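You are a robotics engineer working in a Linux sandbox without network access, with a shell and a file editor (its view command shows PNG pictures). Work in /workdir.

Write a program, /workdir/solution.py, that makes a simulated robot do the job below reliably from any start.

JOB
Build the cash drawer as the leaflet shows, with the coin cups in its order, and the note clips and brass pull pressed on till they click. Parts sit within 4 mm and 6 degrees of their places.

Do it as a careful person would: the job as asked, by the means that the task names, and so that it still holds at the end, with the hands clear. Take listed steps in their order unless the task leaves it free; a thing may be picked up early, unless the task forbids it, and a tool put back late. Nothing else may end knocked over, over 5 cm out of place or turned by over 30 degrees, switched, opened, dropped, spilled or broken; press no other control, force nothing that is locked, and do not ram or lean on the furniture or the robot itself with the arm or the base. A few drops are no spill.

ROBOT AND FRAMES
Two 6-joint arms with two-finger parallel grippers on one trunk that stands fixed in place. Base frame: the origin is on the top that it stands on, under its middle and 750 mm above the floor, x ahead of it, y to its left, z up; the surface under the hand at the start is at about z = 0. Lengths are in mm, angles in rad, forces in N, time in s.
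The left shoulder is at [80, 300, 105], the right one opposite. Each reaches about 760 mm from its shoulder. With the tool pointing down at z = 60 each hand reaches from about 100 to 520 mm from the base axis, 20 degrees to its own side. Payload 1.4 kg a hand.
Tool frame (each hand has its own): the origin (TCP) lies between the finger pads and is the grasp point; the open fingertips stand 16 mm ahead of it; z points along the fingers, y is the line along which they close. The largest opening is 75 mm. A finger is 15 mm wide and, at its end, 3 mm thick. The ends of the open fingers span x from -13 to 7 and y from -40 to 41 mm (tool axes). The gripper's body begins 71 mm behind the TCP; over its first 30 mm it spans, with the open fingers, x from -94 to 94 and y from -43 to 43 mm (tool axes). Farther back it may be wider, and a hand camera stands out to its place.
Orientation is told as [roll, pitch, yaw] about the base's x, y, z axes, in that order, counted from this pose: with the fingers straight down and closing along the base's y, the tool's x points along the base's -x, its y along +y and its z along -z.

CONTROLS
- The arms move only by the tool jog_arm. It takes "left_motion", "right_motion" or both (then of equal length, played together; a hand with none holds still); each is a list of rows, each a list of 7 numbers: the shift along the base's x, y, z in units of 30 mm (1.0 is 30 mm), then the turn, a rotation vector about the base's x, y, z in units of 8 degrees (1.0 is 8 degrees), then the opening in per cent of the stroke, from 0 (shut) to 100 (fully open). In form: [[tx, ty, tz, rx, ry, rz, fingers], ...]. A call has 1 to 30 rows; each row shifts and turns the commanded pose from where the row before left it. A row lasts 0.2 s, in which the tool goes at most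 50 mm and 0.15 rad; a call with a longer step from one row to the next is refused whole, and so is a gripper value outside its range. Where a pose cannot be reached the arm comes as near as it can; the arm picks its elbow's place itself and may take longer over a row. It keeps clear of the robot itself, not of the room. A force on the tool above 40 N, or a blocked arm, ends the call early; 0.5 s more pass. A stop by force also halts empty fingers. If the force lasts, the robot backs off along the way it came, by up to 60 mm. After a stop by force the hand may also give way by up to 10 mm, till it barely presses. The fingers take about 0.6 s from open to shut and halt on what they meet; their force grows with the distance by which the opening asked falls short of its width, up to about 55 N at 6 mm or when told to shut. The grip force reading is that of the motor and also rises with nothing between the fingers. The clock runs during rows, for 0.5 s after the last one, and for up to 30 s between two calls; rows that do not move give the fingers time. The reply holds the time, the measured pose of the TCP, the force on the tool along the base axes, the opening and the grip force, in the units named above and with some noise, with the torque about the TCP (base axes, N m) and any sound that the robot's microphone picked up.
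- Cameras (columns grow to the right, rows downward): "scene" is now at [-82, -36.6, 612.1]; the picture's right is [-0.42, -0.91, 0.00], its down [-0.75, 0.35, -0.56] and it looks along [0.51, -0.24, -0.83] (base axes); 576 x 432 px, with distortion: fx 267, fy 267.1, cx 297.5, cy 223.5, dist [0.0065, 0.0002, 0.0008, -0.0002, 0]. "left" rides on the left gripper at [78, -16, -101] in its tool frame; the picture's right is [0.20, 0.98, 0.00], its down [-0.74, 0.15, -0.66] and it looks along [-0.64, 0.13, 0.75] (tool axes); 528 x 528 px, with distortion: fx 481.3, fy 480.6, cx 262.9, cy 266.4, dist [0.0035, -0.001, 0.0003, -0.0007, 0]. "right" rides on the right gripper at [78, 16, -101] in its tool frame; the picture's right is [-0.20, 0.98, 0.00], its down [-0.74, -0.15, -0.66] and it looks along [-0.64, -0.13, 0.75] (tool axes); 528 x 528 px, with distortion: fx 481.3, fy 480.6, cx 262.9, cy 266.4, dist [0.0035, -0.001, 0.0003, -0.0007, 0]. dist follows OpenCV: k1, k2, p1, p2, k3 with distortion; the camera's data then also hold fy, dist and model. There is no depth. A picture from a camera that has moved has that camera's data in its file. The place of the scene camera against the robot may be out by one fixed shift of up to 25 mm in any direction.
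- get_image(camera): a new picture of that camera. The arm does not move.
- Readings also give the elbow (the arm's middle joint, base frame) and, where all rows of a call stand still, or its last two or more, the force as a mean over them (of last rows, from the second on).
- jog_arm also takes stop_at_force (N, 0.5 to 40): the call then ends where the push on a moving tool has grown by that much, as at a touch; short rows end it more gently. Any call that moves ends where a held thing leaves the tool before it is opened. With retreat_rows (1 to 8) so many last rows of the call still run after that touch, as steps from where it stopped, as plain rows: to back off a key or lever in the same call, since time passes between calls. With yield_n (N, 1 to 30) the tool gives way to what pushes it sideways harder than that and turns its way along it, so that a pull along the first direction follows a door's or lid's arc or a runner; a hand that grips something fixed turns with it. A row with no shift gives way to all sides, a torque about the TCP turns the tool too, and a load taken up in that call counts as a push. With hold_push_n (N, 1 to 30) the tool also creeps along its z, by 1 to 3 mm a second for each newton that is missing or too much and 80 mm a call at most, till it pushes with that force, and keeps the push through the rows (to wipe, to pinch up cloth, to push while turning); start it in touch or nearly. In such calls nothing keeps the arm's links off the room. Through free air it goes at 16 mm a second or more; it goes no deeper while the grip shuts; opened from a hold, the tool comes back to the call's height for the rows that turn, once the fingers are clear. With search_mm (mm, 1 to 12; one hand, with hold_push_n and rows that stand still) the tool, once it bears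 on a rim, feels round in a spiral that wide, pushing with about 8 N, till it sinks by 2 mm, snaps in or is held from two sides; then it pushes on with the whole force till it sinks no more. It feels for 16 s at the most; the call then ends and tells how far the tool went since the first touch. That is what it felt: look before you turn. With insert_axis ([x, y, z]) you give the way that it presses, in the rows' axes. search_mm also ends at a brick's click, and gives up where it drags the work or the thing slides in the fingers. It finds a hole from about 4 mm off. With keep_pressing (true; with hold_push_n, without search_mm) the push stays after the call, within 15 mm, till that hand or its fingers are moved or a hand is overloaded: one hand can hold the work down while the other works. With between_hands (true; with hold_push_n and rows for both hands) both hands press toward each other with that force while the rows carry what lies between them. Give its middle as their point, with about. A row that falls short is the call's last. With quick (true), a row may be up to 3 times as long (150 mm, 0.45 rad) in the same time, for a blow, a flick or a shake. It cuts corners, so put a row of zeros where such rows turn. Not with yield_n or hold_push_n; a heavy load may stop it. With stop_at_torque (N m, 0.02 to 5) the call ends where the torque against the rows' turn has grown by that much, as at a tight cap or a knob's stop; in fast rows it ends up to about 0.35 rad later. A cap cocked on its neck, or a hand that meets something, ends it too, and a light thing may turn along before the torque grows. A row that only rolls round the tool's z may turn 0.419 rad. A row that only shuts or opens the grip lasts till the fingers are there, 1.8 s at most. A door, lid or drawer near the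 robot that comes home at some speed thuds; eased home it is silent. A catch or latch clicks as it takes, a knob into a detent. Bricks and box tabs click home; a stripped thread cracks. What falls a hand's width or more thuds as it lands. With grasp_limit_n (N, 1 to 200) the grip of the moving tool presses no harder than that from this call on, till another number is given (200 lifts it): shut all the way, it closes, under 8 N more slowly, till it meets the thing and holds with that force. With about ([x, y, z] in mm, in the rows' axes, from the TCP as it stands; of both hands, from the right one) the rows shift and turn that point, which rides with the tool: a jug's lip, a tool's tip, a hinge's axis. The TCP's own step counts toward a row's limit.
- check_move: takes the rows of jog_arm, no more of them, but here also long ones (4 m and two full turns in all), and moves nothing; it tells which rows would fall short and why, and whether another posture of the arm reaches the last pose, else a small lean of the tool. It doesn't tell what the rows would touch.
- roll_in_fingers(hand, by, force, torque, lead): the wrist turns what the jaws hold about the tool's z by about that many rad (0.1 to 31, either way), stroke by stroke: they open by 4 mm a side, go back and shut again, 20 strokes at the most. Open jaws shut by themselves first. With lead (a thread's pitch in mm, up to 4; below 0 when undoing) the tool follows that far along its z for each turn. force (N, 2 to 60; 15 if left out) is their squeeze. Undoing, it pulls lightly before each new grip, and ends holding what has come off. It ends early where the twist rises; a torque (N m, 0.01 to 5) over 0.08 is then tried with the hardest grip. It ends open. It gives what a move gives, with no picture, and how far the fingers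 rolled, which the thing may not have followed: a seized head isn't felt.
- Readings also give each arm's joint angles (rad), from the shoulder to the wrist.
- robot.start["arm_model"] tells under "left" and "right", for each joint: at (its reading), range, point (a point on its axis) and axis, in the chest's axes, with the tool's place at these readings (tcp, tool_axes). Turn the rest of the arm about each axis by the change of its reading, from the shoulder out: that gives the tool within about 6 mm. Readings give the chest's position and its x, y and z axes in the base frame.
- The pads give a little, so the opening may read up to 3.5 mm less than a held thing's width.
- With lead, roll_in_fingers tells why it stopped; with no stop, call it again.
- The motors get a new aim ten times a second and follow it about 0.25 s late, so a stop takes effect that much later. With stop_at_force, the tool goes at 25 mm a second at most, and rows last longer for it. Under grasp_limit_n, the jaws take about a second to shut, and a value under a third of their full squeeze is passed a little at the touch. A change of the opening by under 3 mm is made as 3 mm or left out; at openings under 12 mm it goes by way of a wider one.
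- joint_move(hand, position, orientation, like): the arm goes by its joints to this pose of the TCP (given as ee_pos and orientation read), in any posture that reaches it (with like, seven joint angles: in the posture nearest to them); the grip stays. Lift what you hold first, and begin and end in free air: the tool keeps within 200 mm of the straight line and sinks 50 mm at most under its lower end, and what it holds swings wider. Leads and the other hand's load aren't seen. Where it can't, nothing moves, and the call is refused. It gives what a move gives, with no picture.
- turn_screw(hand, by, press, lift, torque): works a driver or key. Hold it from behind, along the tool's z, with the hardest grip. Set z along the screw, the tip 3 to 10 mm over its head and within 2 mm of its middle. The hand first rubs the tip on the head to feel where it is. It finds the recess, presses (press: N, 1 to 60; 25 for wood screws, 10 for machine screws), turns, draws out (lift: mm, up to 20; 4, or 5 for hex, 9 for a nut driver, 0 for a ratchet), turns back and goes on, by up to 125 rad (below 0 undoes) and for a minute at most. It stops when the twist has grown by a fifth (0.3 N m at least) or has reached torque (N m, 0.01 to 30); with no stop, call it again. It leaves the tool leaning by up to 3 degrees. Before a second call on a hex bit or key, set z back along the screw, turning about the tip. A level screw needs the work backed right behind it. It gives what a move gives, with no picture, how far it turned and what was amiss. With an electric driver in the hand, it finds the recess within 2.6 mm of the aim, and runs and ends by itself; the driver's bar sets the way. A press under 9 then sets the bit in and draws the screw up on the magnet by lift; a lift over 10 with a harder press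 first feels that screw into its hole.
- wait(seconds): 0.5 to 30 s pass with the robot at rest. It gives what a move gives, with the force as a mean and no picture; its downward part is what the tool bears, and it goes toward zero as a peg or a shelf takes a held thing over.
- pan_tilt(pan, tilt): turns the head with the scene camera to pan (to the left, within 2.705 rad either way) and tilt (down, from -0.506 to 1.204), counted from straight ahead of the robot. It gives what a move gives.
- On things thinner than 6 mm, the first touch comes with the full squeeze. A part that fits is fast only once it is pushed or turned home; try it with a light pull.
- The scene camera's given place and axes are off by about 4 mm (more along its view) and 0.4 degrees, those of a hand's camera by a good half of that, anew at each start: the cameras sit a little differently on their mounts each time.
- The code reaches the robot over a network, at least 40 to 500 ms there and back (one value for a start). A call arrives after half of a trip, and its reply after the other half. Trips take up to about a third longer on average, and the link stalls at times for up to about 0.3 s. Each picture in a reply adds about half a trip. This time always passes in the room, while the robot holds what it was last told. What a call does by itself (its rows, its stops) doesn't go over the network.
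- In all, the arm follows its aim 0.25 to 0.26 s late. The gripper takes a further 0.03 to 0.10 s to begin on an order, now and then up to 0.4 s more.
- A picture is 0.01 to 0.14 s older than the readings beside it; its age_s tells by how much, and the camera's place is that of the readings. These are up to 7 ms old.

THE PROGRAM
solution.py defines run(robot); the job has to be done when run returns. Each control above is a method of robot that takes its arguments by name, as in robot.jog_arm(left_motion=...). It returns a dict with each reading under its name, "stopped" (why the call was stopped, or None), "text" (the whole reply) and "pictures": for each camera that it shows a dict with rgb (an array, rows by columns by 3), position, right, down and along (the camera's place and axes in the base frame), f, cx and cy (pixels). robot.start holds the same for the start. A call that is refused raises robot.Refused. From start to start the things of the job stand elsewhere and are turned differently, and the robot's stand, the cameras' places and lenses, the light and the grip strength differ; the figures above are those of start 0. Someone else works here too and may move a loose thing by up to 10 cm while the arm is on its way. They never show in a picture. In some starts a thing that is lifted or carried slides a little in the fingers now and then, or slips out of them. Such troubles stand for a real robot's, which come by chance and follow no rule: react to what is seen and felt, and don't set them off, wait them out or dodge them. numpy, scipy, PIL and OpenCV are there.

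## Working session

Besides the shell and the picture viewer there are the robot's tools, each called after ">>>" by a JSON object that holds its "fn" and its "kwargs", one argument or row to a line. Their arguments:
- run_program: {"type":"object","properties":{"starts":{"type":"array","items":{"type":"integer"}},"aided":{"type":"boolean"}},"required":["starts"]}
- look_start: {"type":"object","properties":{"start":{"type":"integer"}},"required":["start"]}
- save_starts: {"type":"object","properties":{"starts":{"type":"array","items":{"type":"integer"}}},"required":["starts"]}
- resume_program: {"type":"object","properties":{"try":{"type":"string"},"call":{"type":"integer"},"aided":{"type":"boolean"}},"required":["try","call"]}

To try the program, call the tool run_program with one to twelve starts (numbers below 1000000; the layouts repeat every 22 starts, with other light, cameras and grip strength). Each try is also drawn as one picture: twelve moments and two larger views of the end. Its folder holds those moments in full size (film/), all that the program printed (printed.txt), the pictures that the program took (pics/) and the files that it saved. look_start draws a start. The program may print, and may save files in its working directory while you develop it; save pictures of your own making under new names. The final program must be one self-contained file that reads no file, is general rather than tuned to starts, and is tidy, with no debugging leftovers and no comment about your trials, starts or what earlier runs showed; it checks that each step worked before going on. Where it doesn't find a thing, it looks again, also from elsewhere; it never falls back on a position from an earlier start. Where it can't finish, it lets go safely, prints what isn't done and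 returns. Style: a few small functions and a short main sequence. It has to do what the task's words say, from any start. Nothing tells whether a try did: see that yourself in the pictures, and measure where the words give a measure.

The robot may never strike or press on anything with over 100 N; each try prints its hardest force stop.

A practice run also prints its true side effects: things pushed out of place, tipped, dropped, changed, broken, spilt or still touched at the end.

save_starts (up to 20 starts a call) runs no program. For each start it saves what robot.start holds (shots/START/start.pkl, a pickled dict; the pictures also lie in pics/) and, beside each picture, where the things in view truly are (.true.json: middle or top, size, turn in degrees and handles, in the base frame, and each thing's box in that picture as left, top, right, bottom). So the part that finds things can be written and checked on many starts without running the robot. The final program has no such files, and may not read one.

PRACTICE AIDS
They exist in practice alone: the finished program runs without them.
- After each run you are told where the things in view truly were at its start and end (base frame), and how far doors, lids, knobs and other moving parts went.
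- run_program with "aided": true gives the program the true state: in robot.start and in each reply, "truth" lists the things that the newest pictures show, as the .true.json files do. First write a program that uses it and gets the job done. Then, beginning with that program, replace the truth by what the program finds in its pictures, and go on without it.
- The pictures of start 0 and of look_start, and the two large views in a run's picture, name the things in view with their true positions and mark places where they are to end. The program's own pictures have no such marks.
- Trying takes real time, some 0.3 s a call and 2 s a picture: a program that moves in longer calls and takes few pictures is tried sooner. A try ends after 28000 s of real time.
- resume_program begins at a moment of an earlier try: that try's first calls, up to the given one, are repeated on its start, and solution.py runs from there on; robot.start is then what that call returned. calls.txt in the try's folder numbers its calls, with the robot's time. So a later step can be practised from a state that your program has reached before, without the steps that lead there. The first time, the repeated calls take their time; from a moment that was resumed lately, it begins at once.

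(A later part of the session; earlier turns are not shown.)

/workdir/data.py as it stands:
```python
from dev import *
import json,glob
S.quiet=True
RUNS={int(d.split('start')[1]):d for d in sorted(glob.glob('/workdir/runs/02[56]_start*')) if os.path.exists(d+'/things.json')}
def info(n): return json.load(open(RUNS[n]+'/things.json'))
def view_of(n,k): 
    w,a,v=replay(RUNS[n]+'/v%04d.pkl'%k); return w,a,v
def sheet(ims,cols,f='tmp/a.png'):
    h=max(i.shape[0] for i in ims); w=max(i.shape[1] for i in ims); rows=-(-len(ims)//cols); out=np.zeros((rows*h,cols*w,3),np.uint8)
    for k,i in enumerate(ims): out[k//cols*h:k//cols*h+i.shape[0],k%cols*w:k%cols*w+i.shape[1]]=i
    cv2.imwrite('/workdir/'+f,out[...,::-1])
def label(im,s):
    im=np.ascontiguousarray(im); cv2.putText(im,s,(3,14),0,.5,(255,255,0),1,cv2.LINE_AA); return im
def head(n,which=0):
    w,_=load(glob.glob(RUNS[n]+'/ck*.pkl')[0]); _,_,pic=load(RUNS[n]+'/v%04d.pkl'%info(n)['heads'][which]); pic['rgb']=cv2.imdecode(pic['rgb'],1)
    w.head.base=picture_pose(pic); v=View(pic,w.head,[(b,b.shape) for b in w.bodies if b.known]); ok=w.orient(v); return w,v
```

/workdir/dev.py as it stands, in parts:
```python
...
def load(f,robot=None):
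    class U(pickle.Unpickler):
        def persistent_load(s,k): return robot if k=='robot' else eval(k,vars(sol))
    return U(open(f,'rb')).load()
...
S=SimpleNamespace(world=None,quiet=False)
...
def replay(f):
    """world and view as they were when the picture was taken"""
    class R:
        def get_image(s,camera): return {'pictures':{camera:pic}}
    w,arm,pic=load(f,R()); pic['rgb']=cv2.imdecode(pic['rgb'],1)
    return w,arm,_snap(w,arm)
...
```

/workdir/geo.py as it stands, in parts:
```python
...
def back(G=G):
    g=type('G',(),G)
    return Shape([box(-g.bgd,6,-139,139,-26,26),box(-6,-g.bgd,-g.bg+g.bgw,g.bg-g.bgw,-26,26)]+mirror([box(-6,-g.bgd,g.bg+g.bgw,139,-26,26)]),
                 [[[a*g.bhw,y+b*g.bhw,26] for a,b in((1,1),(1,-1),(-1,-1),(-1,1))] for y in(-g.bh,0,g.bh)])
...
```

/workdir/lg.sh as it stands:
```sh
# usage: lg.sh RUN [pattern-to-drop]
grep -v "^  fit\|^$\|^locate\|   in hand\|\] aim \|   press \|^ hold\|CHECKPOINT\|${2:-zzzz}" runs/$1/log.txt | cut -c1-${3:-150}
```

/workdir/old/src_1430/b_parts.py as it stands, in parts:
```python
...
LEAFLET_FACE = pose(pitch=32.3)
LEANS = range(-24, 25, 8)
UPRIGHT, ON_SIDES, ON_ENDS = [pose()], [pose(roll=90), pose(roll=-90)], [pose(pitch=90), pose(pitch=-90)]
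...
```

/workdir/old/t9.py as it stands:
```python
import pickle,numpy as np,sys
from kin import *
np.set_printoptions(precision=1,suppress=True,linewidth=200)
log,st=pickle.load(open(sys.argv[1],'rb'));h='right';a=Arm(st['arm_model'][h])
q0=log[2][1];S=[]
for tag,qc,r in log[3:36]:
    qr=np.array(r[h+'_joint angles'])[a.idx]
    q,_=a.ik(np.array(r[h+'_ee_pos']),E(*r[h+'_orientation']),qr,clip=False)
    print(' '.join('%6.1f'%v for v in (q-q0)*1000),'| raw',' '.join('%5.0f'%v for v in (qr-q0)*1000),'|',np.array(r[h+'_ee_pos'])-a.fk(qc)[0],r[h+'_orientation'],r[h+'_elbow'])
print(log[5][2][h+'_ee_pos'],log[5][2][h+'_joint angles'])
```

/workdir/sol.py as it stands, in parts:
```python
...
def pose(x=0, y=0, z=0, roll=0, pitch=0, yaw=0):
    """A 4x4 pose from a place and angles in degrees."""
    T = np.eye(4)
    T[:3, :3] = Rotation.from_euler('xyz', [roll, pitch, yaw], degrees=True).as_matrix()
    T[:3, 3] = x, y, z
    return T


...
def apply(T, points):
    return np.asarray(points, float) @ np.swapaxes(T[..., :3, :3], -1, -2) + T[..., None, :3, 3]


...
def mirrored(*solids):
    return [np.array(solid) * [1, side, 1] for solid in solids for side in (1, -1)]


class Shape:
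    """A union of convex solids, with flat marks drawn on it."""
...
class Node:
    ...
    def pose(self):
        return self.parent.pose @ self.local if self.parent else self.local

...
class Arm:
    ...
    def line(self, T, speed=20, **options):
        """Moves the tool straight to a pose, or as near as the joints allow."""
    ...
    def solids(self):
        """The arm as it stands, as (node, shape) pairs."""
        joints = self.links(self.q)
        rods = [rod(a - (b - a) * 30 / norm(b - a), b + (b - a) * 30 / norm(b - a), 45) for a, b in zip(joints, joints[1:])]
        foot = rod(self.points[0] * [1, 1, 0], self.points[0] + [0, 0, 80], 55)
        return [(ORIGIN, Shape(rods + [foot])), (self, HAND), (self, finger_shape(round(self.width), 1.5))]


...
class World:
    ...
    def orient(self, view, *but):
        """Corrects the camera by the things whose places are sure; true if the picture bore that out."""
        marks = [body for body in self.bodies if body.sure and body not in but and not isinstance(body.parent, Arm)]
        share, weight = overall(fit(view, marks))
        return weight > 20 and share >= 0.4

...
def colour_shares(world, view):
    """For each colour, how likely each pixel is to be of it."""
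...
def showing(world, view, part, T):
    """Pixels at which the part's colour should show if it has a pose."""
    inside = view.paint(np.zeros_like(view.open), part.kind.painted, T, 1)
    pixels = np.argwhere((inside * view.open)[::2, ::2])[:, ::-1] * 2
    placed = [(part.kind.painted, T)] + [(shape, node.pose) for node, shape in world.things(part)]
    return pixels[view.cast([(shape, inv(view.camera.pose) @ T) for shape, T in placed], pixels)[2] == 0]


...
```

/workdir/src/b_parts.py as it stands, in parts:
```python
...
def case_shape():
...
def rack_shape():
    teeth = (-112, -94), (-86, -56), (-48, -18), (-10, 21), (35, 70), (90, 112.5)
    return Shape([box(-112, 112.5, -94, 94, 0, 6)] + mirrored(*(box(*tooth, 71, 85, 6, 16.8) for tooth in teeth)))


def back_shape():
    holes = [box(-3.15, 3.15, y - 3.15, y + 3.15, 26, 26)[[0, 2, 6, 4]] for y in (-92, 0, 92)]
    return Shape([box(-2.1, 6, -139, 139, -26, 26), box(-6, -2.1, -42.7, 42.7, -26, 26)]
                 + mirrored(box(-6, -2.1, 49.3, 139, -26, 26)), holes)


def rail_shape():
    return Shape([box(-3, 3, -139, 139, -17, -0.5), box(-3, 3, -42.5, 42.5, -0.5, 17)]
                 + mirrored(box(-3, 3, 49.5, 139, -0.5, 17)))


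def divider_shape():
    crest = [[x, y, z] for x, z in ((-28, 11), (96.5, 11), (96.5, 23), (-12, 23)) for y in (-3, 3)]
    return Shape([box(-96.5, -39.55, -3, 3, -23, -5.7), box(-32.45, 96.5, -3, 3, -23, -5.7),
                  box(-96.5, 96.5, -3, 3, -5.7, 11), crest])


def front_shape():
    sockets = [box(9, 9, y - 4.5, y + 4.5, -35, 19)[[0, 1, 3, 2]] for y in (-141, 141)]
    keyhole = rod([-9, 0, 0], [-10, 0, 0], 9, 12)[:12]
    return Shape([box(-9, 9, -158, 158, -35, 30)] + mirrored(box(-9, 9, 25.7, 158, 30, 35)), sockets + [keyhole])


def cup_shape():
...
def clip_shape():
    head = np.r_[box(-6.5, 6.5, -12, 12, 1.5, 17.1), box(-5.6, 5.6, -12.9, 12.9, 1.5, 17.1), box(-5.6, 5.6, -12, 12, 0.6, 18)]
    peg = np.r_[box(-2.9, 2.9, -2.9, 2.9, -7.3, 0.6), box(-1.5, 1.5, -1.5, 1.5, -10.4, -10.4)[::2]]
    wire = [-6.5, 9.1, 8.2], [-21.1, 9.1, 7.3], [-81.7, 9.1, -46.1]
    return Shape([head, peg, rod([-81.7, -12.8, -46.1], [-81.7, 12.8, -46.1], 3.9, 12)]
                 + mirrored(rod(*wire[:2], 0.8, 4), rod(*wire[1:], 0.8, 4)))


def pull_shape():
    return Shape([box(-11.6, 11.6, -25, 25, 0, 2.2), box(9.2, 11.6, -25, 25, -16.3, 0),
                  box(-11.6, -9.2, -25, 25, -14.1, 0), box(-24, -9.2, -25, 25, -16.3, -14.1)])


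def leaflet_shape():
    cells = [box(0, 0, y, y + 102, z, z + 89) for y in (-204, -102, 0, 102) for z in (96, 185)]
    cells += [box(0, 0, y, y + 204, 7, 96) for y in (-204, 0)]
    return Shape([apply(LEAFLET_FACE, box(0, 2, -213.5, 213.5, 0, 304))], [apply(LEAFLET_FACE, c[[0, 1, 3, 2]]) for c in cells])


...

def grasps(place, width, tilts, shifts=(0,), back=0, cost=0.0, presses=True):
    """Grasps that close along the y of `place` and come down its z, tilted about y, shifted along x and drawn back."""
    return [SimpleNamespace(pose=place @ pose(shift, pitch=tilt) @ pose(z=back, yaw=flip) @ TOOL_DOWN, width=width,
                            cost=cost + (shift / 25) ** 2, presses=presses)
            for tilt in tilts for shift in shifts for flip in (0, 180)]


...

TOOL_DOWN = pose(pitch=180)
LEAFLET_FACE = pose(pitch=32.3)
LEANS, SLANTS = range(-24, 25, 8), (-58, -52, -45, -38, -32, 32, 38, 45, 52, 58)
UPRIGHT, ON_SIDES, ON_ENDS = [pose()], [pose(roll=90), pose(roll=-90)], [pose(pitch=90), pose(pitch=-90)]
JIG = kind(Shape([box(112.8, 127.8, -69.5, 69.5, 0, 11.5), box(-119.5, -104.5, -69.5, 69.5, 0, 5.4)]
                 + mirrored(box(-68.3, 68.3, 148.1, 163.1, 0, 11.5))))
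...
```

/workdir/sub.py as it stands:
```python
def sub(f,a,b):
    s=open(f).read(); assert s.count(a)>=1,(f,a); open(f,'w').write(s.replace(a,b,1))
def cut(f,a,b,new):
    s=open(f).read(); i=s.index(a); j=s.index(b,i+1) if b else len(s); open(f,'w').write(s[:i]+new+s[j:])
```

```bash
cd /workdir && grep -n "LEG cross rail" runs/029_start3/log.txt | head -1; awk '/LEG cross rail/{c++} c==1' runs/029_start3/log.txt | head -70 | cut -c1-230
```

```text
142:LEG cross rail  right grasp 14 tilt 8 skew 0 -> home tilt 8 0s
LEG cross rail  right grasp 14 tilt 8 skew 0 -> home tilt 8 0s
  fit 131 cam 0.4mm 0.15deg 0.4s jig 0.85/33, case 0.80/4, rack 0.74/73, divider 0.84/73, divider 0.76/54, oak fro 0.67/44
  fit 131 cam 0.0mm 0.00deg 0.1s cross r 0.82/114
  fit 133 cam 0.4mm 0.15deg 0.2s jig 0.77/38, case 0.85/4, rack 0.74/69, divider 0.51/82, divider 0.77/49, oak fro 0.62/20
  fit 133 cam 0.1mm 0.02deg 0.1s cross r 0.80/125
 hold [137] width 5.1 (0.3 0.5 1.5 | -0.17 -0.18 0.24)
  fit 139 cam 1.0mm 0.22deg 0.4s jig 0.69/12, case 0.70/26, rack 0.68/59, divider 0.25/92, divider 0.69/60, oak fro 0.70/26, green c 0.64/2, yellow  0.27/1, brass p 0.69/11
  fit 139 cam 0.0mm 0.00deg 0.1s cross r 0.76/67 d0.8/0.6
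   in hand [139] (-0.8 -0.1 -1.0 | -0.18 -0.35 -0.11) off (50.3 -344.9 24.4 | 0.45 0.77 -0.20)
  fit 142 cam 2.2mm 0.87deg 0.4s jig 0.82/18, case 0.81/84, clip ho 0.26/3, back bo 0.82/42, green c 0.73/33, blue cu 0.55/2, yellow  0.45/11, brass p 0.75/36
  fit 142 cam 0.0mm 0.00deg 0.1s cross r 0.79/67 d0.6/2.1
   in hand [142] (-1.0 -0.1 -1.0 | -0.31 -2.37 -0.29) off (-3.0 0.6 66.2 | 1.12 0.39 0.54)
  fit 144 cam 0.4mm 0.16deg 0.2s jig 0.85/18, case 0.78/86, back bo 0.80/53, green c 0.73/37, blue cu 0.57/1, yellow  0.30/3, brass p 0.78/31
  fit 144 cam 0.0mm 0.00deg 0.2s cross r 0.78/67
   in hand [144] (-1.2 -0.1 -0.7 | -0.31 -2.05 -0.26) off (0.9 1.5 60.9 | 0.15 -0.28 0.01)
  [148] aim -0.5 0.3 45 (-2.2 -0.6 45.3 | -0.38 0.10 0.17) F 5 6 3
  [149] aim 0.9 0.4 35 (-1.5 -1.0 38.8 | -0.26 0.20 0.17) F -0 2 5
  [150] aim 0.9 0.6 28 (-1.0 -1.1 34.2 | -0.23 0.09 0.03) F -1 0 5
  [151] aim 0.6 0.6 24 (-1.2 -1.5 28.7 | -0.10 0.02 0.13) F -0 1 5
  [152] aim 0.7 0.9 18 (-1.5 -1.4 24.6 | -0.31 0.02 0.11) F -1 1 8
  [153] aim 0.9 0.8 14 (-1.8 -1.3 24.5 | -0.30 0.09 -0.00) F 1 1 9
  fit 155 cam 0.9mm 0.17deg 0.4s jig 0.81/23, case 0.75/83, back bo 0.78/28, green c 0.63/27, brass p 0.78/20
  fit 155 cam 0.0mm 0.00deg 0.1s cross r 0.70/69 d2.4/5.6
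   in hand [155] (-3.3 -0.1 -2.5 | -0.44 3.49 -0.54) off (-0.4 -0.9 26.2 | -5.97 0.04 0.29)
   blocked at 40.7 (-0.4 -0.9 26.2 | -5.97 0.04 0.29)
  [156] aim -0.0 -0.0 46 (0.1 1.3 42.1 | -0.28 0.54 0.16) F 4 6 2
  [158] aim -0.1 0.5 29 (-0.6 -0.1 32.5 | -0.10 -0.14 0.24) F 1 1 4
  [159] aim 0.4 0.1 22 (-0.9 -0.3 26.1 | 0.16 -0.26 0.23) F 1 1 7
  [160] aim 0.5 0.2 16 (-0.5 -0.3 26.2 | 0.17 -0.36 0.09) F -0 1 9
  fit 162 cam 0.6mm 0.23deg 0.4s jig 0.85/22, case 0.75/89, back bo 0.77/29, green c 0.76/25, brass p 0.77/23
  fit 162 cam 0.0mm 0.00deg 0.1s cross r 0.62/72 d1.1/5.9
   in hand [162] (-4.6 -0.1 -3.2 | -0.67 9.40 -0.72) off (-0.8 -0.2 26.4 | -5.84 -0.17 0.45)
   blocked at 40.7 (-0.8 -0.2 26.4 | -5.84 -0.17 0.45)
  [163] aim -0.0 0.0 46 (-0.5 -0.4 42.3 | -0.41 0.17 0.44) F 5 5 0
  [165] aim 0.2 -0.1 29 (-0.4 -0.5 33.8 | 0.29 -0.26 0.11) F -0 3 5
  [166] aim 0.2 0.3 24 (-0.6 -0.3 28.5 | 0.08 -0.20 0.16) F -0 1 6
  [167] aim 0.4 0.2 18 (-0.7 -0.4 27.0 | 0.08 -0.26 0.20) F 0 1 10
  fit 169 cam 0.6mm 0.22deg 0.4s jig 0.81/21, case 0.77/88, back bo 0.85/27, green c 0.82/29, yellow  0.77/1, brass p 0.75/26
  fit 169 cam 0.0mm 0.00deg 0.1s cross r 0.50/76 d1.0/6.1
   in hand [169] (-6.0 -0.1 -3.7 | -0.80 15.52 -0.71) off (-0.9 -0.4 27.4 | -6.09 -0.13 0.29)
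   blocked at 42.2 (-0.9 -0.4 27.4 | -6.09 -0.13 0.29)
  [170] aim 0.0 0.0 47 (-1.1 -0.2 43.8 | -0.26 0.26 0.25) F 3 4 -0
  [172] aim 0.5 0.2 30 (0.1 -1.1 38.1 | -0.00 -0.25 -0.38) F 0 -0 7
  [173] aim -0.0 0.7 27 (-0.5 -0.8 37.7 | -0.02 -0.16 -0.11) F 0 0 9
  fit 175 cam 0.8mm 0.17deg 0.4s jig 0.79/19, case 0.79/92, clip ho 0.46/2, back bo 0.83/31, green c 0.83/33, yellow  0.55/8, brass p 0.78/27
  fit 175 cam 0.0mm 0.00deg 0.1s cross r 0.63/76 d1.8/3.2
   in hand [175] (-7.8 -0.2 -2.6 | -0.91 18.70 -0.49) off (0.1 0.2 36.8 | -3.22 -0.11 -0.52)
   blocked at 44.7 (0.1 0.2 36.8 | -3.22 -0.11 -0.52)
  [176] aim -0.0 -0.0 50 (-0.5 -0.5 45.9 | -0.38 0.24 0.23) F 5 5 -0
  [178] aim 0.3 0.4 33 (-1.0 -0.5 36.2 | -0.02 -0.01 0.00) F 0 0 5
  [179] aim 0.6 0.3 25 (-0.8 -0.7 29.0 | -0.24 0.10 0.03) F 0 1 6
  [180] aim 0.5 0.4 19 (-0.9 -0.4 27.0 | -0.23 0.10 0.03) F 1 1 10
  fit 182 cam 0.5mm 0.14deg 0.4s jig 0.84/20, case 0.79/88, clip ho 0.70/1, back bo 0.82/26, green c 0.83/24, yellow  0.61/9, brass p 0.76/27
  fit 182 cam 0.0mm 0.00deg 0.1s cross r 0.38/77
  fit 182 cam 0.0mm 0.00deg 0.2s cross r 0.65/72 d2.3/9.7
   in hand [182] (-6.4 -0.2 -2.7 | -0.91 28.36 -0.20) off (-1.0 -2.9 26.0 | -9.90 0.17 -0.24)
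   blocked at 50.2 (-1.0 -2.9 26.0 | -9.90 0.17 -0.24)
  [183] aim -0.0 -0.0 55 (-0.3 -0.8 53.9 | -0.13 0.00 0.37) F 4 4 0
  [184] aim 0.2 0.5 38 (0.8 -1.0 41.0 | -0.15 -0.37 -0.35) F 0 0 6
  [185] aim -0.5 0.6 30 (-0.4 -0.6 37.5 | 0.13 -0.44 -0.08) F 1 -1 9
  [186] aim 0.2 0.3 27 (0.0 -0.8 37.2 | 0.02 -0.44 -0.15) F -1 -2 9
  fit 188 cam 0.9mm 0.16deg 0.5s jig 0.75/17, case 0.74/82, clip ho 0.74/1, back bo 0.66/24, green c 0.83/23, yellow  0.62/9, note cl 0.78/8, brass p 0.82/28
  fit 188 cam 0.0mm 0.00deg 0.2s cross r 0.52/58 d2.2/4.5
   in hand [188] (-7.0 -0.2 -4.8 | -0.73 32.83 0.02) off (0.4 -2.8 38.1 | -4.47 -0.58 -0.49)
   blocked at 49.0 (0.4 -2.8 38.1 | -4.47 -0.58 -0.49)
  [189] aim 0.0 0.0 54 (-1.1 -1.8 52.0 | -0.40 0.00 -0.18) F 5 4 1
  [192] aim 0.3 -0.2 37 (0.8 0.7 37.7 | 0.35 -0.19 0.10) F 0 1 3
  [193] aim -0.4 -0.4 28 (0.5 0.7 28.1 | 0.59 -0.51 0.14) F -0 1 3
  [194] aim -0.3 -0.4 19 (0.8 0.7 24.9 | 0.98 -0.59 0.24) F 1 1 8
  fit 196 cam 0.8mm 0.13deg 0.5s jig 0.72/14, case 0.77/87, back bo 0.75/7, green c 0.84/17, yellow  0.70/4, note cl 0.59/5, note cl 0.83/7, brass p 0.82/27
```

```bash
cd /workdir && grep -n -B9 -A9 "pop" runs/029_start5/log.txt | cut -c1-210; echo; sh lg.sh 029_start5 "weigh\|examine\|LOCATED" | cut -c1-120 | head -130
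```

```text
717-  fit 729 cam 0.4mm 0.12deg 0.3s case 0.56/50, back bo 0.74/95, divider 0.79/27
718-  fit 729 cam 0.0mm 0.00deg 0.1s note cl 0.71/122 d0.9/0.2
719-   in hand [729] (0.9 -0.3 -3.9 | -0.22 0.39 0.29) off (1.5 -0.2 0.2 | -0.19 -0.49 -0.02)
720-   blocked at 0.3 (1.5 -0.2 0.2 | -0.19 -0.49 -0.02)
721-   press [730] 8 (0.9 -0.1 -0.2 | -0.10 -0.14 0.01) F [-5.4 -0.8  3.8]
722-   press [731] 12 (0.7 0.3 -0.4 | -0.13 0.27 0.01) F [-4.9 -0.4  9.5]
723-   press [732] 16 (0.4 0.3 -0.8 | -0.04 0.57 0.09) F [-3.6  0.  13.7]
724-   [733] heard: snap
725-   press [733] 20 (-0.3 0.6 -1.9 | -0.00 0.86 0.05) F [-3.4 -0.5 17.6]
726:   [735] heard: pop
727-   [736] heard: snap
728-  fit 739 cam 0.4mm 0.15deg 0.3s case 0.71/39, back bo 0.79/61, divider 0.66/9, note cl 0.67/31
729-  fit 739 cam 0.0mm 0.01deg 0.1s note cl 0.61/47 d1.3/0.3
730- PLACED [739] True True (0.6 -0.1 -1.1 | 0.05 0.15 -0.31) 1.3
731-CHECKPOINT FITTED note clip 739 t=1764
732-  fit 742 cam 0.0mm 0.00deg 0.2s jig 0.79/9, case 0.81/23, rack 0.75/36, clip ho 0.84/16, back bo 0.81/12, cross r 0.81/1, divider 0.80/5, divider 0.83/5, oak fro 0.86/39, red cup 0.85/3, green c 0.73/3, bl
733-LEG brass pull  right grasp 18 tilt 16 skew 0 -> home tilt 16 1s
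734-  fit 745 cam 1.1mm 0.28deg 0.3s case 0.70/45, clip ho 0.73/76, back bo 0.77/10
735-  fit 745 cam 0.5mm 0.08deg 0.1s brass p 0.80/80

  right b [-19.27  -1.58  -7.85] d [ 0.61 -0.34 -1.39 -3.12  0.49  3.71] k [-0.08  0.85  0.25 -0.65  0.42 -0.11] mount [
  left b [ 0.09 -1.32 12.3 ] d [-0.89  0.14  2.56 -1.83 -0.19 -1.74] k [-0.05  0.44  0.57 -0.24  0.11  0.02] mount [-1.2
HAS MOVED yellow cup [87]
HAS MOVED note clip [87]
LEG back board  right grasp 23 tilt 0 skew 0 -> home tilt 0 0s
   blocked at 1.4 (0.3 0.8 0.4 | 0.42 -0.26 -0.05)
 PLACED [122] True False (0.6 0.5 0.1 | 0.03 0.36 -0.12) 1.3
HAS MOVED yellow cup [125]
HAS MOVED note clip [125]
LEG cross rail  right grasp 21 tilt 0 skew 0 -> home tilt 0 0s
   blocked at 2.7 (0.7 0.6 0.0 | -1.08 -0.04 0.03)
 PLACED [160] True False (0.3 0.5 -0.5 | -0.29 -0.02 -0.16) 1.5
HAS MOVED yellow cup [163]
HAS MOVED note clip [163]
LEG divider  right grasp 12 tilt 0 skew 0 -> home tilt 0 0s
   blocked at 2.2 (-0.7 0.1 1.3 | 0.07 -0.53 0.19)
 PLACED [203] True False (-0.1 -0.1 -0.4 | 0.22 0.08 0.18) 0.6
HAS MOVED yellow cup [206]
HAS MOVED note clip [206]
LEG divider  right grasp 12 tilt 1 skew 0 -> home tilt 0 0s
   blocked at 1.9 (0.3 0.7 1.0 | 0.07 -0.52 0.06)
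 PLACED [241] True False (-0.1 0.9 -0.6 | 0.04 0.04 0.09) 1.2
HAS MOVED yellow cup [244]
HAS MOVED note clip [244]
LEG oak front  right grasp 28 tilt 8 skew 0 -> home tilt 8 0s
   blocked at 56.8 (0.3 1.5 54.0 | 0.95 -0.82 0.24)
   blocked at 3.2 (0.0 0.0 1.5 | 0.62 -0.06 0.21)
 PLACED [290] True False (0.3 -0.1 0.6 | -0.06 0.31 -0.00) 0.9
LEAFLET ['white', 'yellow', 'red', 'green', 'blue', 'black'] [292]
HAS MOVED yellow cup [295]
HAS MOVED note clip [295]
LEG white cup  right grasp 5 tilt 8 skew 0 -> home tilt 8 0s
   blocked at 3.8 (0.1 -1.1 3.2 | -1.32 -0.12 0.76)
 PLACED [333] True False (-1.0 -0.8 4.2 | -0.56 0.22 0.35) 4.6
HAS MOVED yellow cup [336]
HAS MOVED note clip [336]
LEG white cup  right grasp 23 tilt 31 skew 0 -> home tilt 32 0s
   blocked at 1.8 (1.0 1.2 1.3 | 0.89 0.43 -0.22)
 PLACED [374] True False (-0.6 0.1 3.1 | 0.10 0.99 -0.37) 3.6
HAS MOVED yellow cup [377]
HAS MOVED note clip [377]
LEG yellow cup  right grasp 7 tilt 1 skew 0 -> home tilt 0 0s
   blocked at -0.8 (-0.4 -0.5 -1.1 | 0.25 0.52 -0.10)
 PLACED [416] True False (-0.0 -0.2 -1.0 | 0.52 0.03 -0.01) 1.4
HAS MOVED note clip [419]
LEG red cup  right grasp 7 tilt 1 skew 0 -> home tilt 0 0s
   blocked at -0.7 (0.7 0.1 -1.1 | 0.63 0.38 -0.39)
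 PLACED [456] True False (0.7 0.2 -1.6 | 0.61 0.06 -0.09) 2.0
HAS MOVED note clip [459]
LEG green cup  right grasp 6 tilt 0 skew 0 -> home tilt 0 0s
   blocked at -0.7 (1.0 1.1 -1.3 | 1.40 -0.15 -0.14)
 PLACED [494] True False (0.8 0.4 -1.7 | 0.26 0.02 0.21) 2.0
HAS MOVED note clip [497]
LEG blue cup  right grasp 0 tilt 24 skew 0 -> home tilt 24 0s
   blocked at -0.4 (1.0 -0.2 -0.5 | 0.02 -0.16 -0.43)
 PLACED [534] True False (0.6 -0.2 -1.0 | -0.25 0.13 -0.02) 1.3
HAS MOVED note clip [537]
LEG black cup  right grasp 6 tilt 0 skew 0 -> home tilt 0 0s
   blocked at 50.0 (0.2 -0.7 49.8 | -0.34 -0.14 -0.09)
   blocked at -1.3 (0.7 0.7 -1.5 | -0.50 -0.21 -0.08)
 PLACED [578] True False (0.7 0.7 -2.8 | -0.10 0.35 0.00) 3.2
HAS MOVED note clip [581]
LEG note clip  right grasp 0 tilt 41 skew 0 -> home tilt 40 1s
   blocked at 0.8 (2.0 0.1 0.7 | -0.00 -0.61 0.10)
   [617] heard: snap
 PLACED [623] True True (0.4 0.3 -0.6 | -0.04 0.06 -0.13) 0.8
HAS MOVED note clip [626]
LEG note clip  left grasp 35 tilt 45 skew 8 -> home tilt 45 1s
   blocked at 1.3 (0.5 -1.7 1.1 | -0.94 -0.01 -0.11)
 PLACED [656] True False (-0.1 -0.3 1.2 | 0.47 -0.80 -0.27) 1.5
PRESS_ON [656]
   [672] heard: snap
HAS MOVED note clip [679]
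LEG note clip  left grasp 6 tilt 16 skew 0 -> (260.0 45.0 10.0 | -0.00 25.70 -43.21) 3s
LEG note clip  right grasp 6 tilt 10 skew 0 -> home tilt 16 0s
   blocked at 9.6 (-1.0 -0.9 9.5 | -0.22 -0.79 -0.23)
   blocked at 0.3 (1.5 -0.2 0.2 | -0.19 -0.49 -0.02)
   [733] heard: snap
   [735] heard: pop
   [736] heard: snap
 PLACED [739] True True (0.6 -0.1 -1.1 | 0.05 0.15 -0.31) 1.3
LEG brass pull  right grasp 18 tilt 16 skew 0 -> home tilt 16 1s
   blocked at 17.8 (0.1 0.1 17.2 | 0.86 -1.31 -0.38)
   blocked at 3.6 (-0.5 0.4 3.2 | 0.89 -0.12 -0.08)
   [776] heard: snap
 PLACED [782] True True (-1.1 0.2 1.4 | -0.02 -0.33 0.04) 1.9
The cash drawer is built.
END t=1858 calls=783 real=1945 cpu=211
```

```bash
cd /workdir && cat > t10.py <<'E'
from dev import *
import glob
S.quiet=2
for run in ('029_start5','029_start3'):
    k=0
    for f in sorted(glob.glob('runs/%s/v*.pkl'%run)):
        w,arm,pic=load(f,None)
        if arm is not None or not all(p.known for p in w.parts): continue
        w,arm,v=replay(f); w.orient(v); k+=1
        if k%3!=1: continue
        out=[]
        for p in w.cups+w.clips+[w.pull]:
            px=showing(w,v,p,p.pose); u,vv=px.T
            out.append('%s %d:%.2f'%(p.name[:3],len(px),colour_shares(w,v)[p.colour][vv,u].mean() if len(px) else 0))
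        print(f[-9:-4],' '.join(out))
E
python t10.py; cat t9.py; cat fake.py | head -40
```

```text
v0087 red 76:0.95 gre 105:0.93 blu 81:0.88 yel 91:0.32 bla 99:0.79 whi 126:0.80 not 17:0.61 not 20:0.31 not 16:0.60 bra 48:0.62
v0206 red 76:0.95 gre 104:0.94 blu 82:0.88 yel 87:0.32 bla 98:0.80 whi 125:0.81 not 20:0.56 not 20:0.33 not 19:0.50 bra 48:0.61
v0336 whi 51:0.75 yel 87:0.32 red 76:0.96 gre 104:0.94 blu 82:0.87 bla 99:0.80 not 20:0.55 not 20:0.29 not 19:0.50 bra 48:0.59
v0459 whi 45:0.58 yel 48:0.52 red 47:0.96 gre 104:0.94 blu 82:0.88 bla 99:0.82 not 20:0.56 not 20:0.31 not 18:0.52 bra 48:0.64
v0581 whi 43:0.60 yel 48:0.52 red 47:0.92 gre 55:0.88 blu 47:0.95 bla 48:0.89 not 19:0.46 not 18:0.49 not 19:0.34 bra 48:0.65
v0701 whi 45:0.60 yel 48:0.52 red 47:0.92 gre 56:0.85 blu 46:0.94 bla 48:0.85 not 18:0.63 not 16:0.73 not 21:0.58 bra 48:0.64
v0094 red 191:0.85 gre 194:0.92 blu 97:0.85 yel 190:0.36 bla 153:0.82 whi 162:0.74 not 35:0.49 not 36:0.47 not 33:0.53 bra 99:0.89
v0924 red 191:0.85 gre 193:0.92 blu 97:0.86 yel 190:0.36 bla 152:0.83 whi 161:0.74 not 35:0.51 not 36:0.52 not 35:0.45 bra 97:0.90
# planner on all saved layouts with true poses
from data import *
class V:
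    open=np.ones((4,4)); maps={'shares':dict(table=np.ones((4,4)),wood=0,pale=0)}
    def project(s,p): return p[...,:2]
    def lookup(s,im,p): return np.ones(p.shape[:-1])
def job(n):
    class R: start=pickle.load(open(f'/workdir/shots/{n}/start.pkl','rb'))
    w=World(R()); w.overview=V()
    T=info(n)['things'] if n in RUNS else [t for c in ('scene','left','right') for t in json.load(open(f'/workdir/shots/{n}/pics/000_{c}.true.json'))['things']]
    T=list({(t['name'],tuple(np.round(np.array(t['centre'])/15))):t for t in T}.values())
    try: seed(w,T)
    except Exception as e: return '%d no truth'%n
    for c,y in zip(w.cups,CUP_ROW): c.goal=pose(-74.5,y,8)
    out='%d y=%.0f'%(n,w.case.pose[1,3]); t0=time.time(); o=sys.stdout; sys.stdout=io.StringIO()
    def seq():
        yield from w.boards+w.cups
        for _ in range(3):
            if all(c.known for c in w.clips): share_out_holes(w)
            yield [c for c in w.clips if not c.fitted][0]
        yield w.pull
    for p in seq():
        if not p.known: out+=' ?'+p.name[:5]; continue
        s=''
        try:
            for k in range(7):
                others=in_the_way(w,p) or hemming_in(w,p); q=others[0] if others else p
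                l=next_leg(w,q,bool(others)); i=[g is l.grasp for g in q.kind.grasps].index(True); a=w.arms.index(l.arm)
                c0=picking_costs(w,q)[0][a,i]; c1=(fitting_costs(w,q,q.goal) if l.place is None else tool_costs(w,q,l.place,q.kind.grasps))[a,i]
                s+='%s%s%.0f+%.0f%s%s,'%('aside-'+q.name[:5]+'-' if others else '',l.arm.side[0],c0,c1,'s'*(l.skew is not SKEWS[0]),'t'*(not l.grasp.presses))
                if l.place is None: break
                q.lay(l.place,[1]*6)
        except Trouble as e: s+=str(e)
        if not(k==0 and len(s)<7 and c0+c1<5.5): out+=' | %s %s'%(p.name[:10],s)
        p.put(p.goal,np.eye(6)*1e-6,w.case); p.fitted=True
    sys.stdout=o
    return out+' (%.0fs)'%(time.time()-t0)
import multiprocessing as mp
cv2.setNumThreads(0)
for s in mp.Pool(2).imap(job,eval(sys.argv[1])): print(s,flush=True)
"""kinematic stand-in for the robot: no contact, blank pictures"""
from dev import *
import json,dev
class Fake:
    Refused=type('Refused',(Exception,),{})
    def __init__(s,n):
        s.start=pickle.load(open(f'/workdir/shots/{n}/start.pkl','rb'))
        s.start['truth']=json.load(open(f'/workdir/shots/{n}/pics/000_scene.true.json'))['things']
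        k=Filter(); s.arms={h:Arm(s,h,k) for h in('left','right')}; s.T={h:a.forward(a.q,True) for h,a in s.arms.items()}; s.t=0; s.pics=0
        s.held={h:0 for h in s.arms}
    def reply(s):
        r=dict(stopped=None,text='',time_s=s.t)
        for h,a in s.arms.items():
            T=a.forward(a.q,True); r[h+'_ee_pos']=T[:3,3]; r[h+'_orientation']=Rotation.from_matrix((T@TOOL_DOWN)[:3,:3]).as_euler('xyz')
            r[h+'_joint angles']=np.insert(a.q,2,0); r[h+'_grip_width']=a.width; r[h+'_wrist_force']=[0,0,0]
        return r
    def jog_arm(s,left_motion=None,right_motion=None,**kw):
        for h,rows in(('left',left_motion),('right',right_motion)):
            if rows is None: continue
            a=s.arms[h]; assert len(rows)<=30
            for row in np.array(rows):
                assert norm(row[:3])*30<=50 and np.radians(norm(row[3:6])*8)<=.15,row
                s.T[h][:3,3]+=row[:3]*30; s.T[h][:3,:3]=Rotation.from_rotvec(row[3:6]*8,degrees=True).as_matrix()@s.T[h][:3,:3]
                a.command=a.solve(s.T[h],a.command,margin=0,raw=True)[0]; a.q=np.clip(a.q,a.command-a.lags[1],a.command-a.lags[2]); s.floor(h,a); a.width=max(row[6]*.75,s.held[h]); s.t+=.2
        s.t+=.8; return s.reply()
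    def floor(s,h,a):
        w=dev.S.world; b=w and [x for x in w.arms if x.side==h][0]
        if b and b.load and sys._getframe(1).f_back and b.load.goal is not None:
            d=inv(w.case.pose@b.load.goal)@a.forward(a.q,True)@b.load.local
            if d[2,3]<0 and norm(d[:2,3])<10: a.q=a.solve(pose(z=-d[2,3])@a.forward(a.q,True),a.q,raw=True)[0]
    def wait(s,seconds): s.t+=seconds; return s.reply()
    def pan_tilt(s,pan,tilt): return s.reply()
    def get_image(s,camera): s.pics+=1; return dict(pictures={camera:s.start['pictures'][camera]})
def blind():
    wrap('pick',lambda w,a,p,g:w.robot._r.held.update({a.side:g.width}))
    World.snap=dev._snap; dev.checkpoint=lambda *a:0
    sol.fit=dev.fit=lambda v,b,*a,**k:{x:(1,50) for x in b}
if __name__=='__main__':
    blind(); os.chdir('tmp'); m=__import__(sys.argv[1]); t=time.time(); f=Fake(int(sys.argv[2])); m.run(f); print('sim',f.t,'pics',f.pics,'cpu',time.time()-t)
```

```bash
cd /workdir && cp -r src old/src_1600 && cat > /tmp/e1.py <<'E'
from sub import *
f='src/b_parts.py'
cut(f,'def grasps(','TOOL_DOWN =','''def grasps(place, width, tilts, shifts=(0,), back=0, cost=0.0, seats=True, shut=0):
    """Grasps that close along the y of `place` and come down its z, tilted about y, shifted along x and drawn back.

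    seats: whether the part can be fitted with them; shut: the opening asked, which sets the squeeze.
    """
    return [SimpleNamespace(pose=place @ pose(shift, pitch=tilt) @ pose(z=back, yaw=flip) @ TOOL_DOWN, width=width,
                            cost=cost + (shift / 25) ** 2, seats=seats, shut=shut)
            for tilt in tilts for shift in shifts for flip in (0, 180)]


def side_grasps(places, width, depth, shifts=(0,), shut=0):
    """Grasps for a part that has fallen over, with the fingertips going `depth` past each place."""
    backs = {tilt: 15.5 + (5.6 * abs(np.sin(np.radians(tilt))) - depth) / np.cos(np.radians(tilt)) for tilt in range(-30, 31, 15)}
    return [grasp for place in places for tilt, back in backs.items()
            for grasp in grasps(place, width, [tilt], shifts, back, seats=False, shut=shut)]


def both_sides(place):
    return [place @ side for side in ON_SIDES]


class Kind:
    """A sort of thing.

    rests: the ways it can lie on the table, the upright one first; propped: ways it may lie on something.
    stops: the heights over its place at which it meets the drawer when off its line.
    lumps: the solids that bear its colour, if not all.
    """

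    def __init__(self, shape, weight=0.0, holds=(), rests=(), stops=(0,), propped=(), lumps=(), clicks=False):
        self.shape, self.weight, self.grasps, self.stops, self.entry, self.clicks = shape, weight, holds, stops, stops[0], clicks
        self.rests, self.propped = [pose(z=-apply(rest, shape.corners)[:, 2].min()) @ rest for rest in rests], list(propped)
        self.lumps = [shape.solids[k] for k in lumps] or [shape.corners]
        self.painted = Shape([shape.solids[k] for k in lumps] or shape.solids)


''')
cut(f,'JIG = kind','HAND = ','''JIG = Kind(Shape([box(112.8, 127.8, -69.5, 69.5, 0, 11.5), box(-119.5, -104.5, -69.5, 69.5, 0, 5.4)]
                 + mirrored(box(-68.3, 68.3, 148.1, 163.1, 0, 11.5))))
CASE = Kind(case_shape())
RACK = Kind(rack_shape())
HOLDER = Kind(Shape([box(-7, 7, -70, 70, 0, 51), box(-58, -42, -134.5, -79.5, 0, 30)]))
LEAFLET = Kind(leaflet_shape())
BACK = Kind(back_shape(), 1.1,
            grasps(pose(z=12, yaw=90), 12, LEANS, (-20, 0, 20)) + side_grasps(both_sides(pose(yaw=90)), 52, 4, (-20, 20)),
            UPRIGHT + ON_ENDS, [52])
RAIL = Kind(rail_shape(), 0.35,
            grasps(pose(z=6, yaw=90), 6, LEANS, (-20, 0, 20)) + side_grasps(both_sides(pose(yaw=90)), 34, 2.3, (-20, 20)),
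            UPRIGHT + ON_ENDS, [52])
DIVIDER = Kind(divider_shape(), 0.3, grasps(pose(-16, z=10), 6, LEANS, (0, 8)) + side_grasps(both_sides(pose(28)), 46, 2.3),
               UPRIGHT + ON_SIDES, [52, 16.5])
FRONT = Kind(front_shape(), 2.7,
             grasps(pose(z=16, yaw=90), 18, LEANS, (-15, 0, 15)) + side_grasps(both_sides(pose(z=-2.5, yaw=90)), 65, 6, (-17, 17)),
             UPRIGHT + ON_ENDS, [54])
CUP = Kind(cup_shape(), 0.15,
           grasps(pose(26.5, z=52, yaw=90), 3, LEANS) + side_grasps(both_sides(pose(z=12, yaw=90) @ pose(yaw=90) @ pose(yaw=90)), 55, 0, shut=52)
           + side_grasps([pose(z=12, pitch=pitch) for pitch in (90, 180, -90)], 40, 2, shut=37),
           UPRIGHT + ON_SIDES + ON_ENDS + [pose(pitch=204)], [68])
CLIP = Kind(clip_shape(), 0.15,
            grasps(pose(z=19), 25.6, range(-40, 33, 8)) + side_grasps(both_sides(pose(-81.7, 0, -46.1, pitch=-41) @ pose(roll=0)), 7.8, 8),
            [pose(pitch=25.7)] + ON_SIDES + [pose(pitch=219)], [10.4], [pose(z=50)], lumps=(0, 2), clicks=True)
PULL = Kind(pull_shape(), 0.4,
            grasps(pose(z=5, yaw=90), 23.2, range(-40, 41, 8), (-12, 0, 12)) + grasps(pose(-5, z=4), 50, LEANS, cost=2),
            UPRIGHT + ON_ENDS[:1] + [pose(pitch=180), pose(pitch=-53)] + ON_SIDES, [21.3, 16.3], [pose(z=32)], clicks=True)

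''')
sub(f,"LEANS, SLANTS = range(-24, 25, 8), (-58, -52, -45, -38, -32, 32, 38, 45, 52, 58)","LEANS = range(-24, 25, 8)")
E
python /tmp/e1.py; sed -n '/^CUP/,/^HAND/p' src/b_parts.py
```

```text
CUP = Kind(cup_shape(), 0.15,
           grasps(pose(26.5, z=52, yaw=90), 3, LEANS) + side_grasps(both_sides(pose(z=12, yaw=90) @ pose(yaw=90) @ pose(yaw=90)), 55, 0, shut=52)
           + side_grasps([pose(z=12, pitch=pitch) for pitch in (90, 180, -90)], 40, 2, shut=37),
           UPRIGHT + ON_SIDES + ON_ENDS + [pose(pitch=204)], [68])
CLIP = Kind(clip_shape(), 0.15,
            grasps(pose(z=19), 25.6, range(-40, 33, 8)) + side_grasps(both_sides(pose(-81.7, 0, -46.1, pitch=-41) @ pose(roll=0)), 7.8, 8),
            [pose(pitch=25.7)] + ON_SIDES + [pose(pitch=219)], [10.4], [pose(z=50)], lumps=(0, 2), clicks=True)
PULL = Kind(pull_shape(), 0.4,
            grasps(pose(z=5, yaw=90), 23.2, range(-40, 41, 8), (-12, 0, 12)) + grasps(pose(-5, z=4), 50, LEANS, cost=2),
            UPRIGHT + ON_ENDS[:1] + [pose(pitch=180), pose(pitch=-53)] + ON_SIDES, [21.3, 16.3], [pose(z=32)], clicks=True)

HAND = Shape([box(-95, 12, -44, 44, -101, -71), rod([-44, 0, -101], [-44, 0, -190], 40), box(68, 104, -34, 34, -128, -92),
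```

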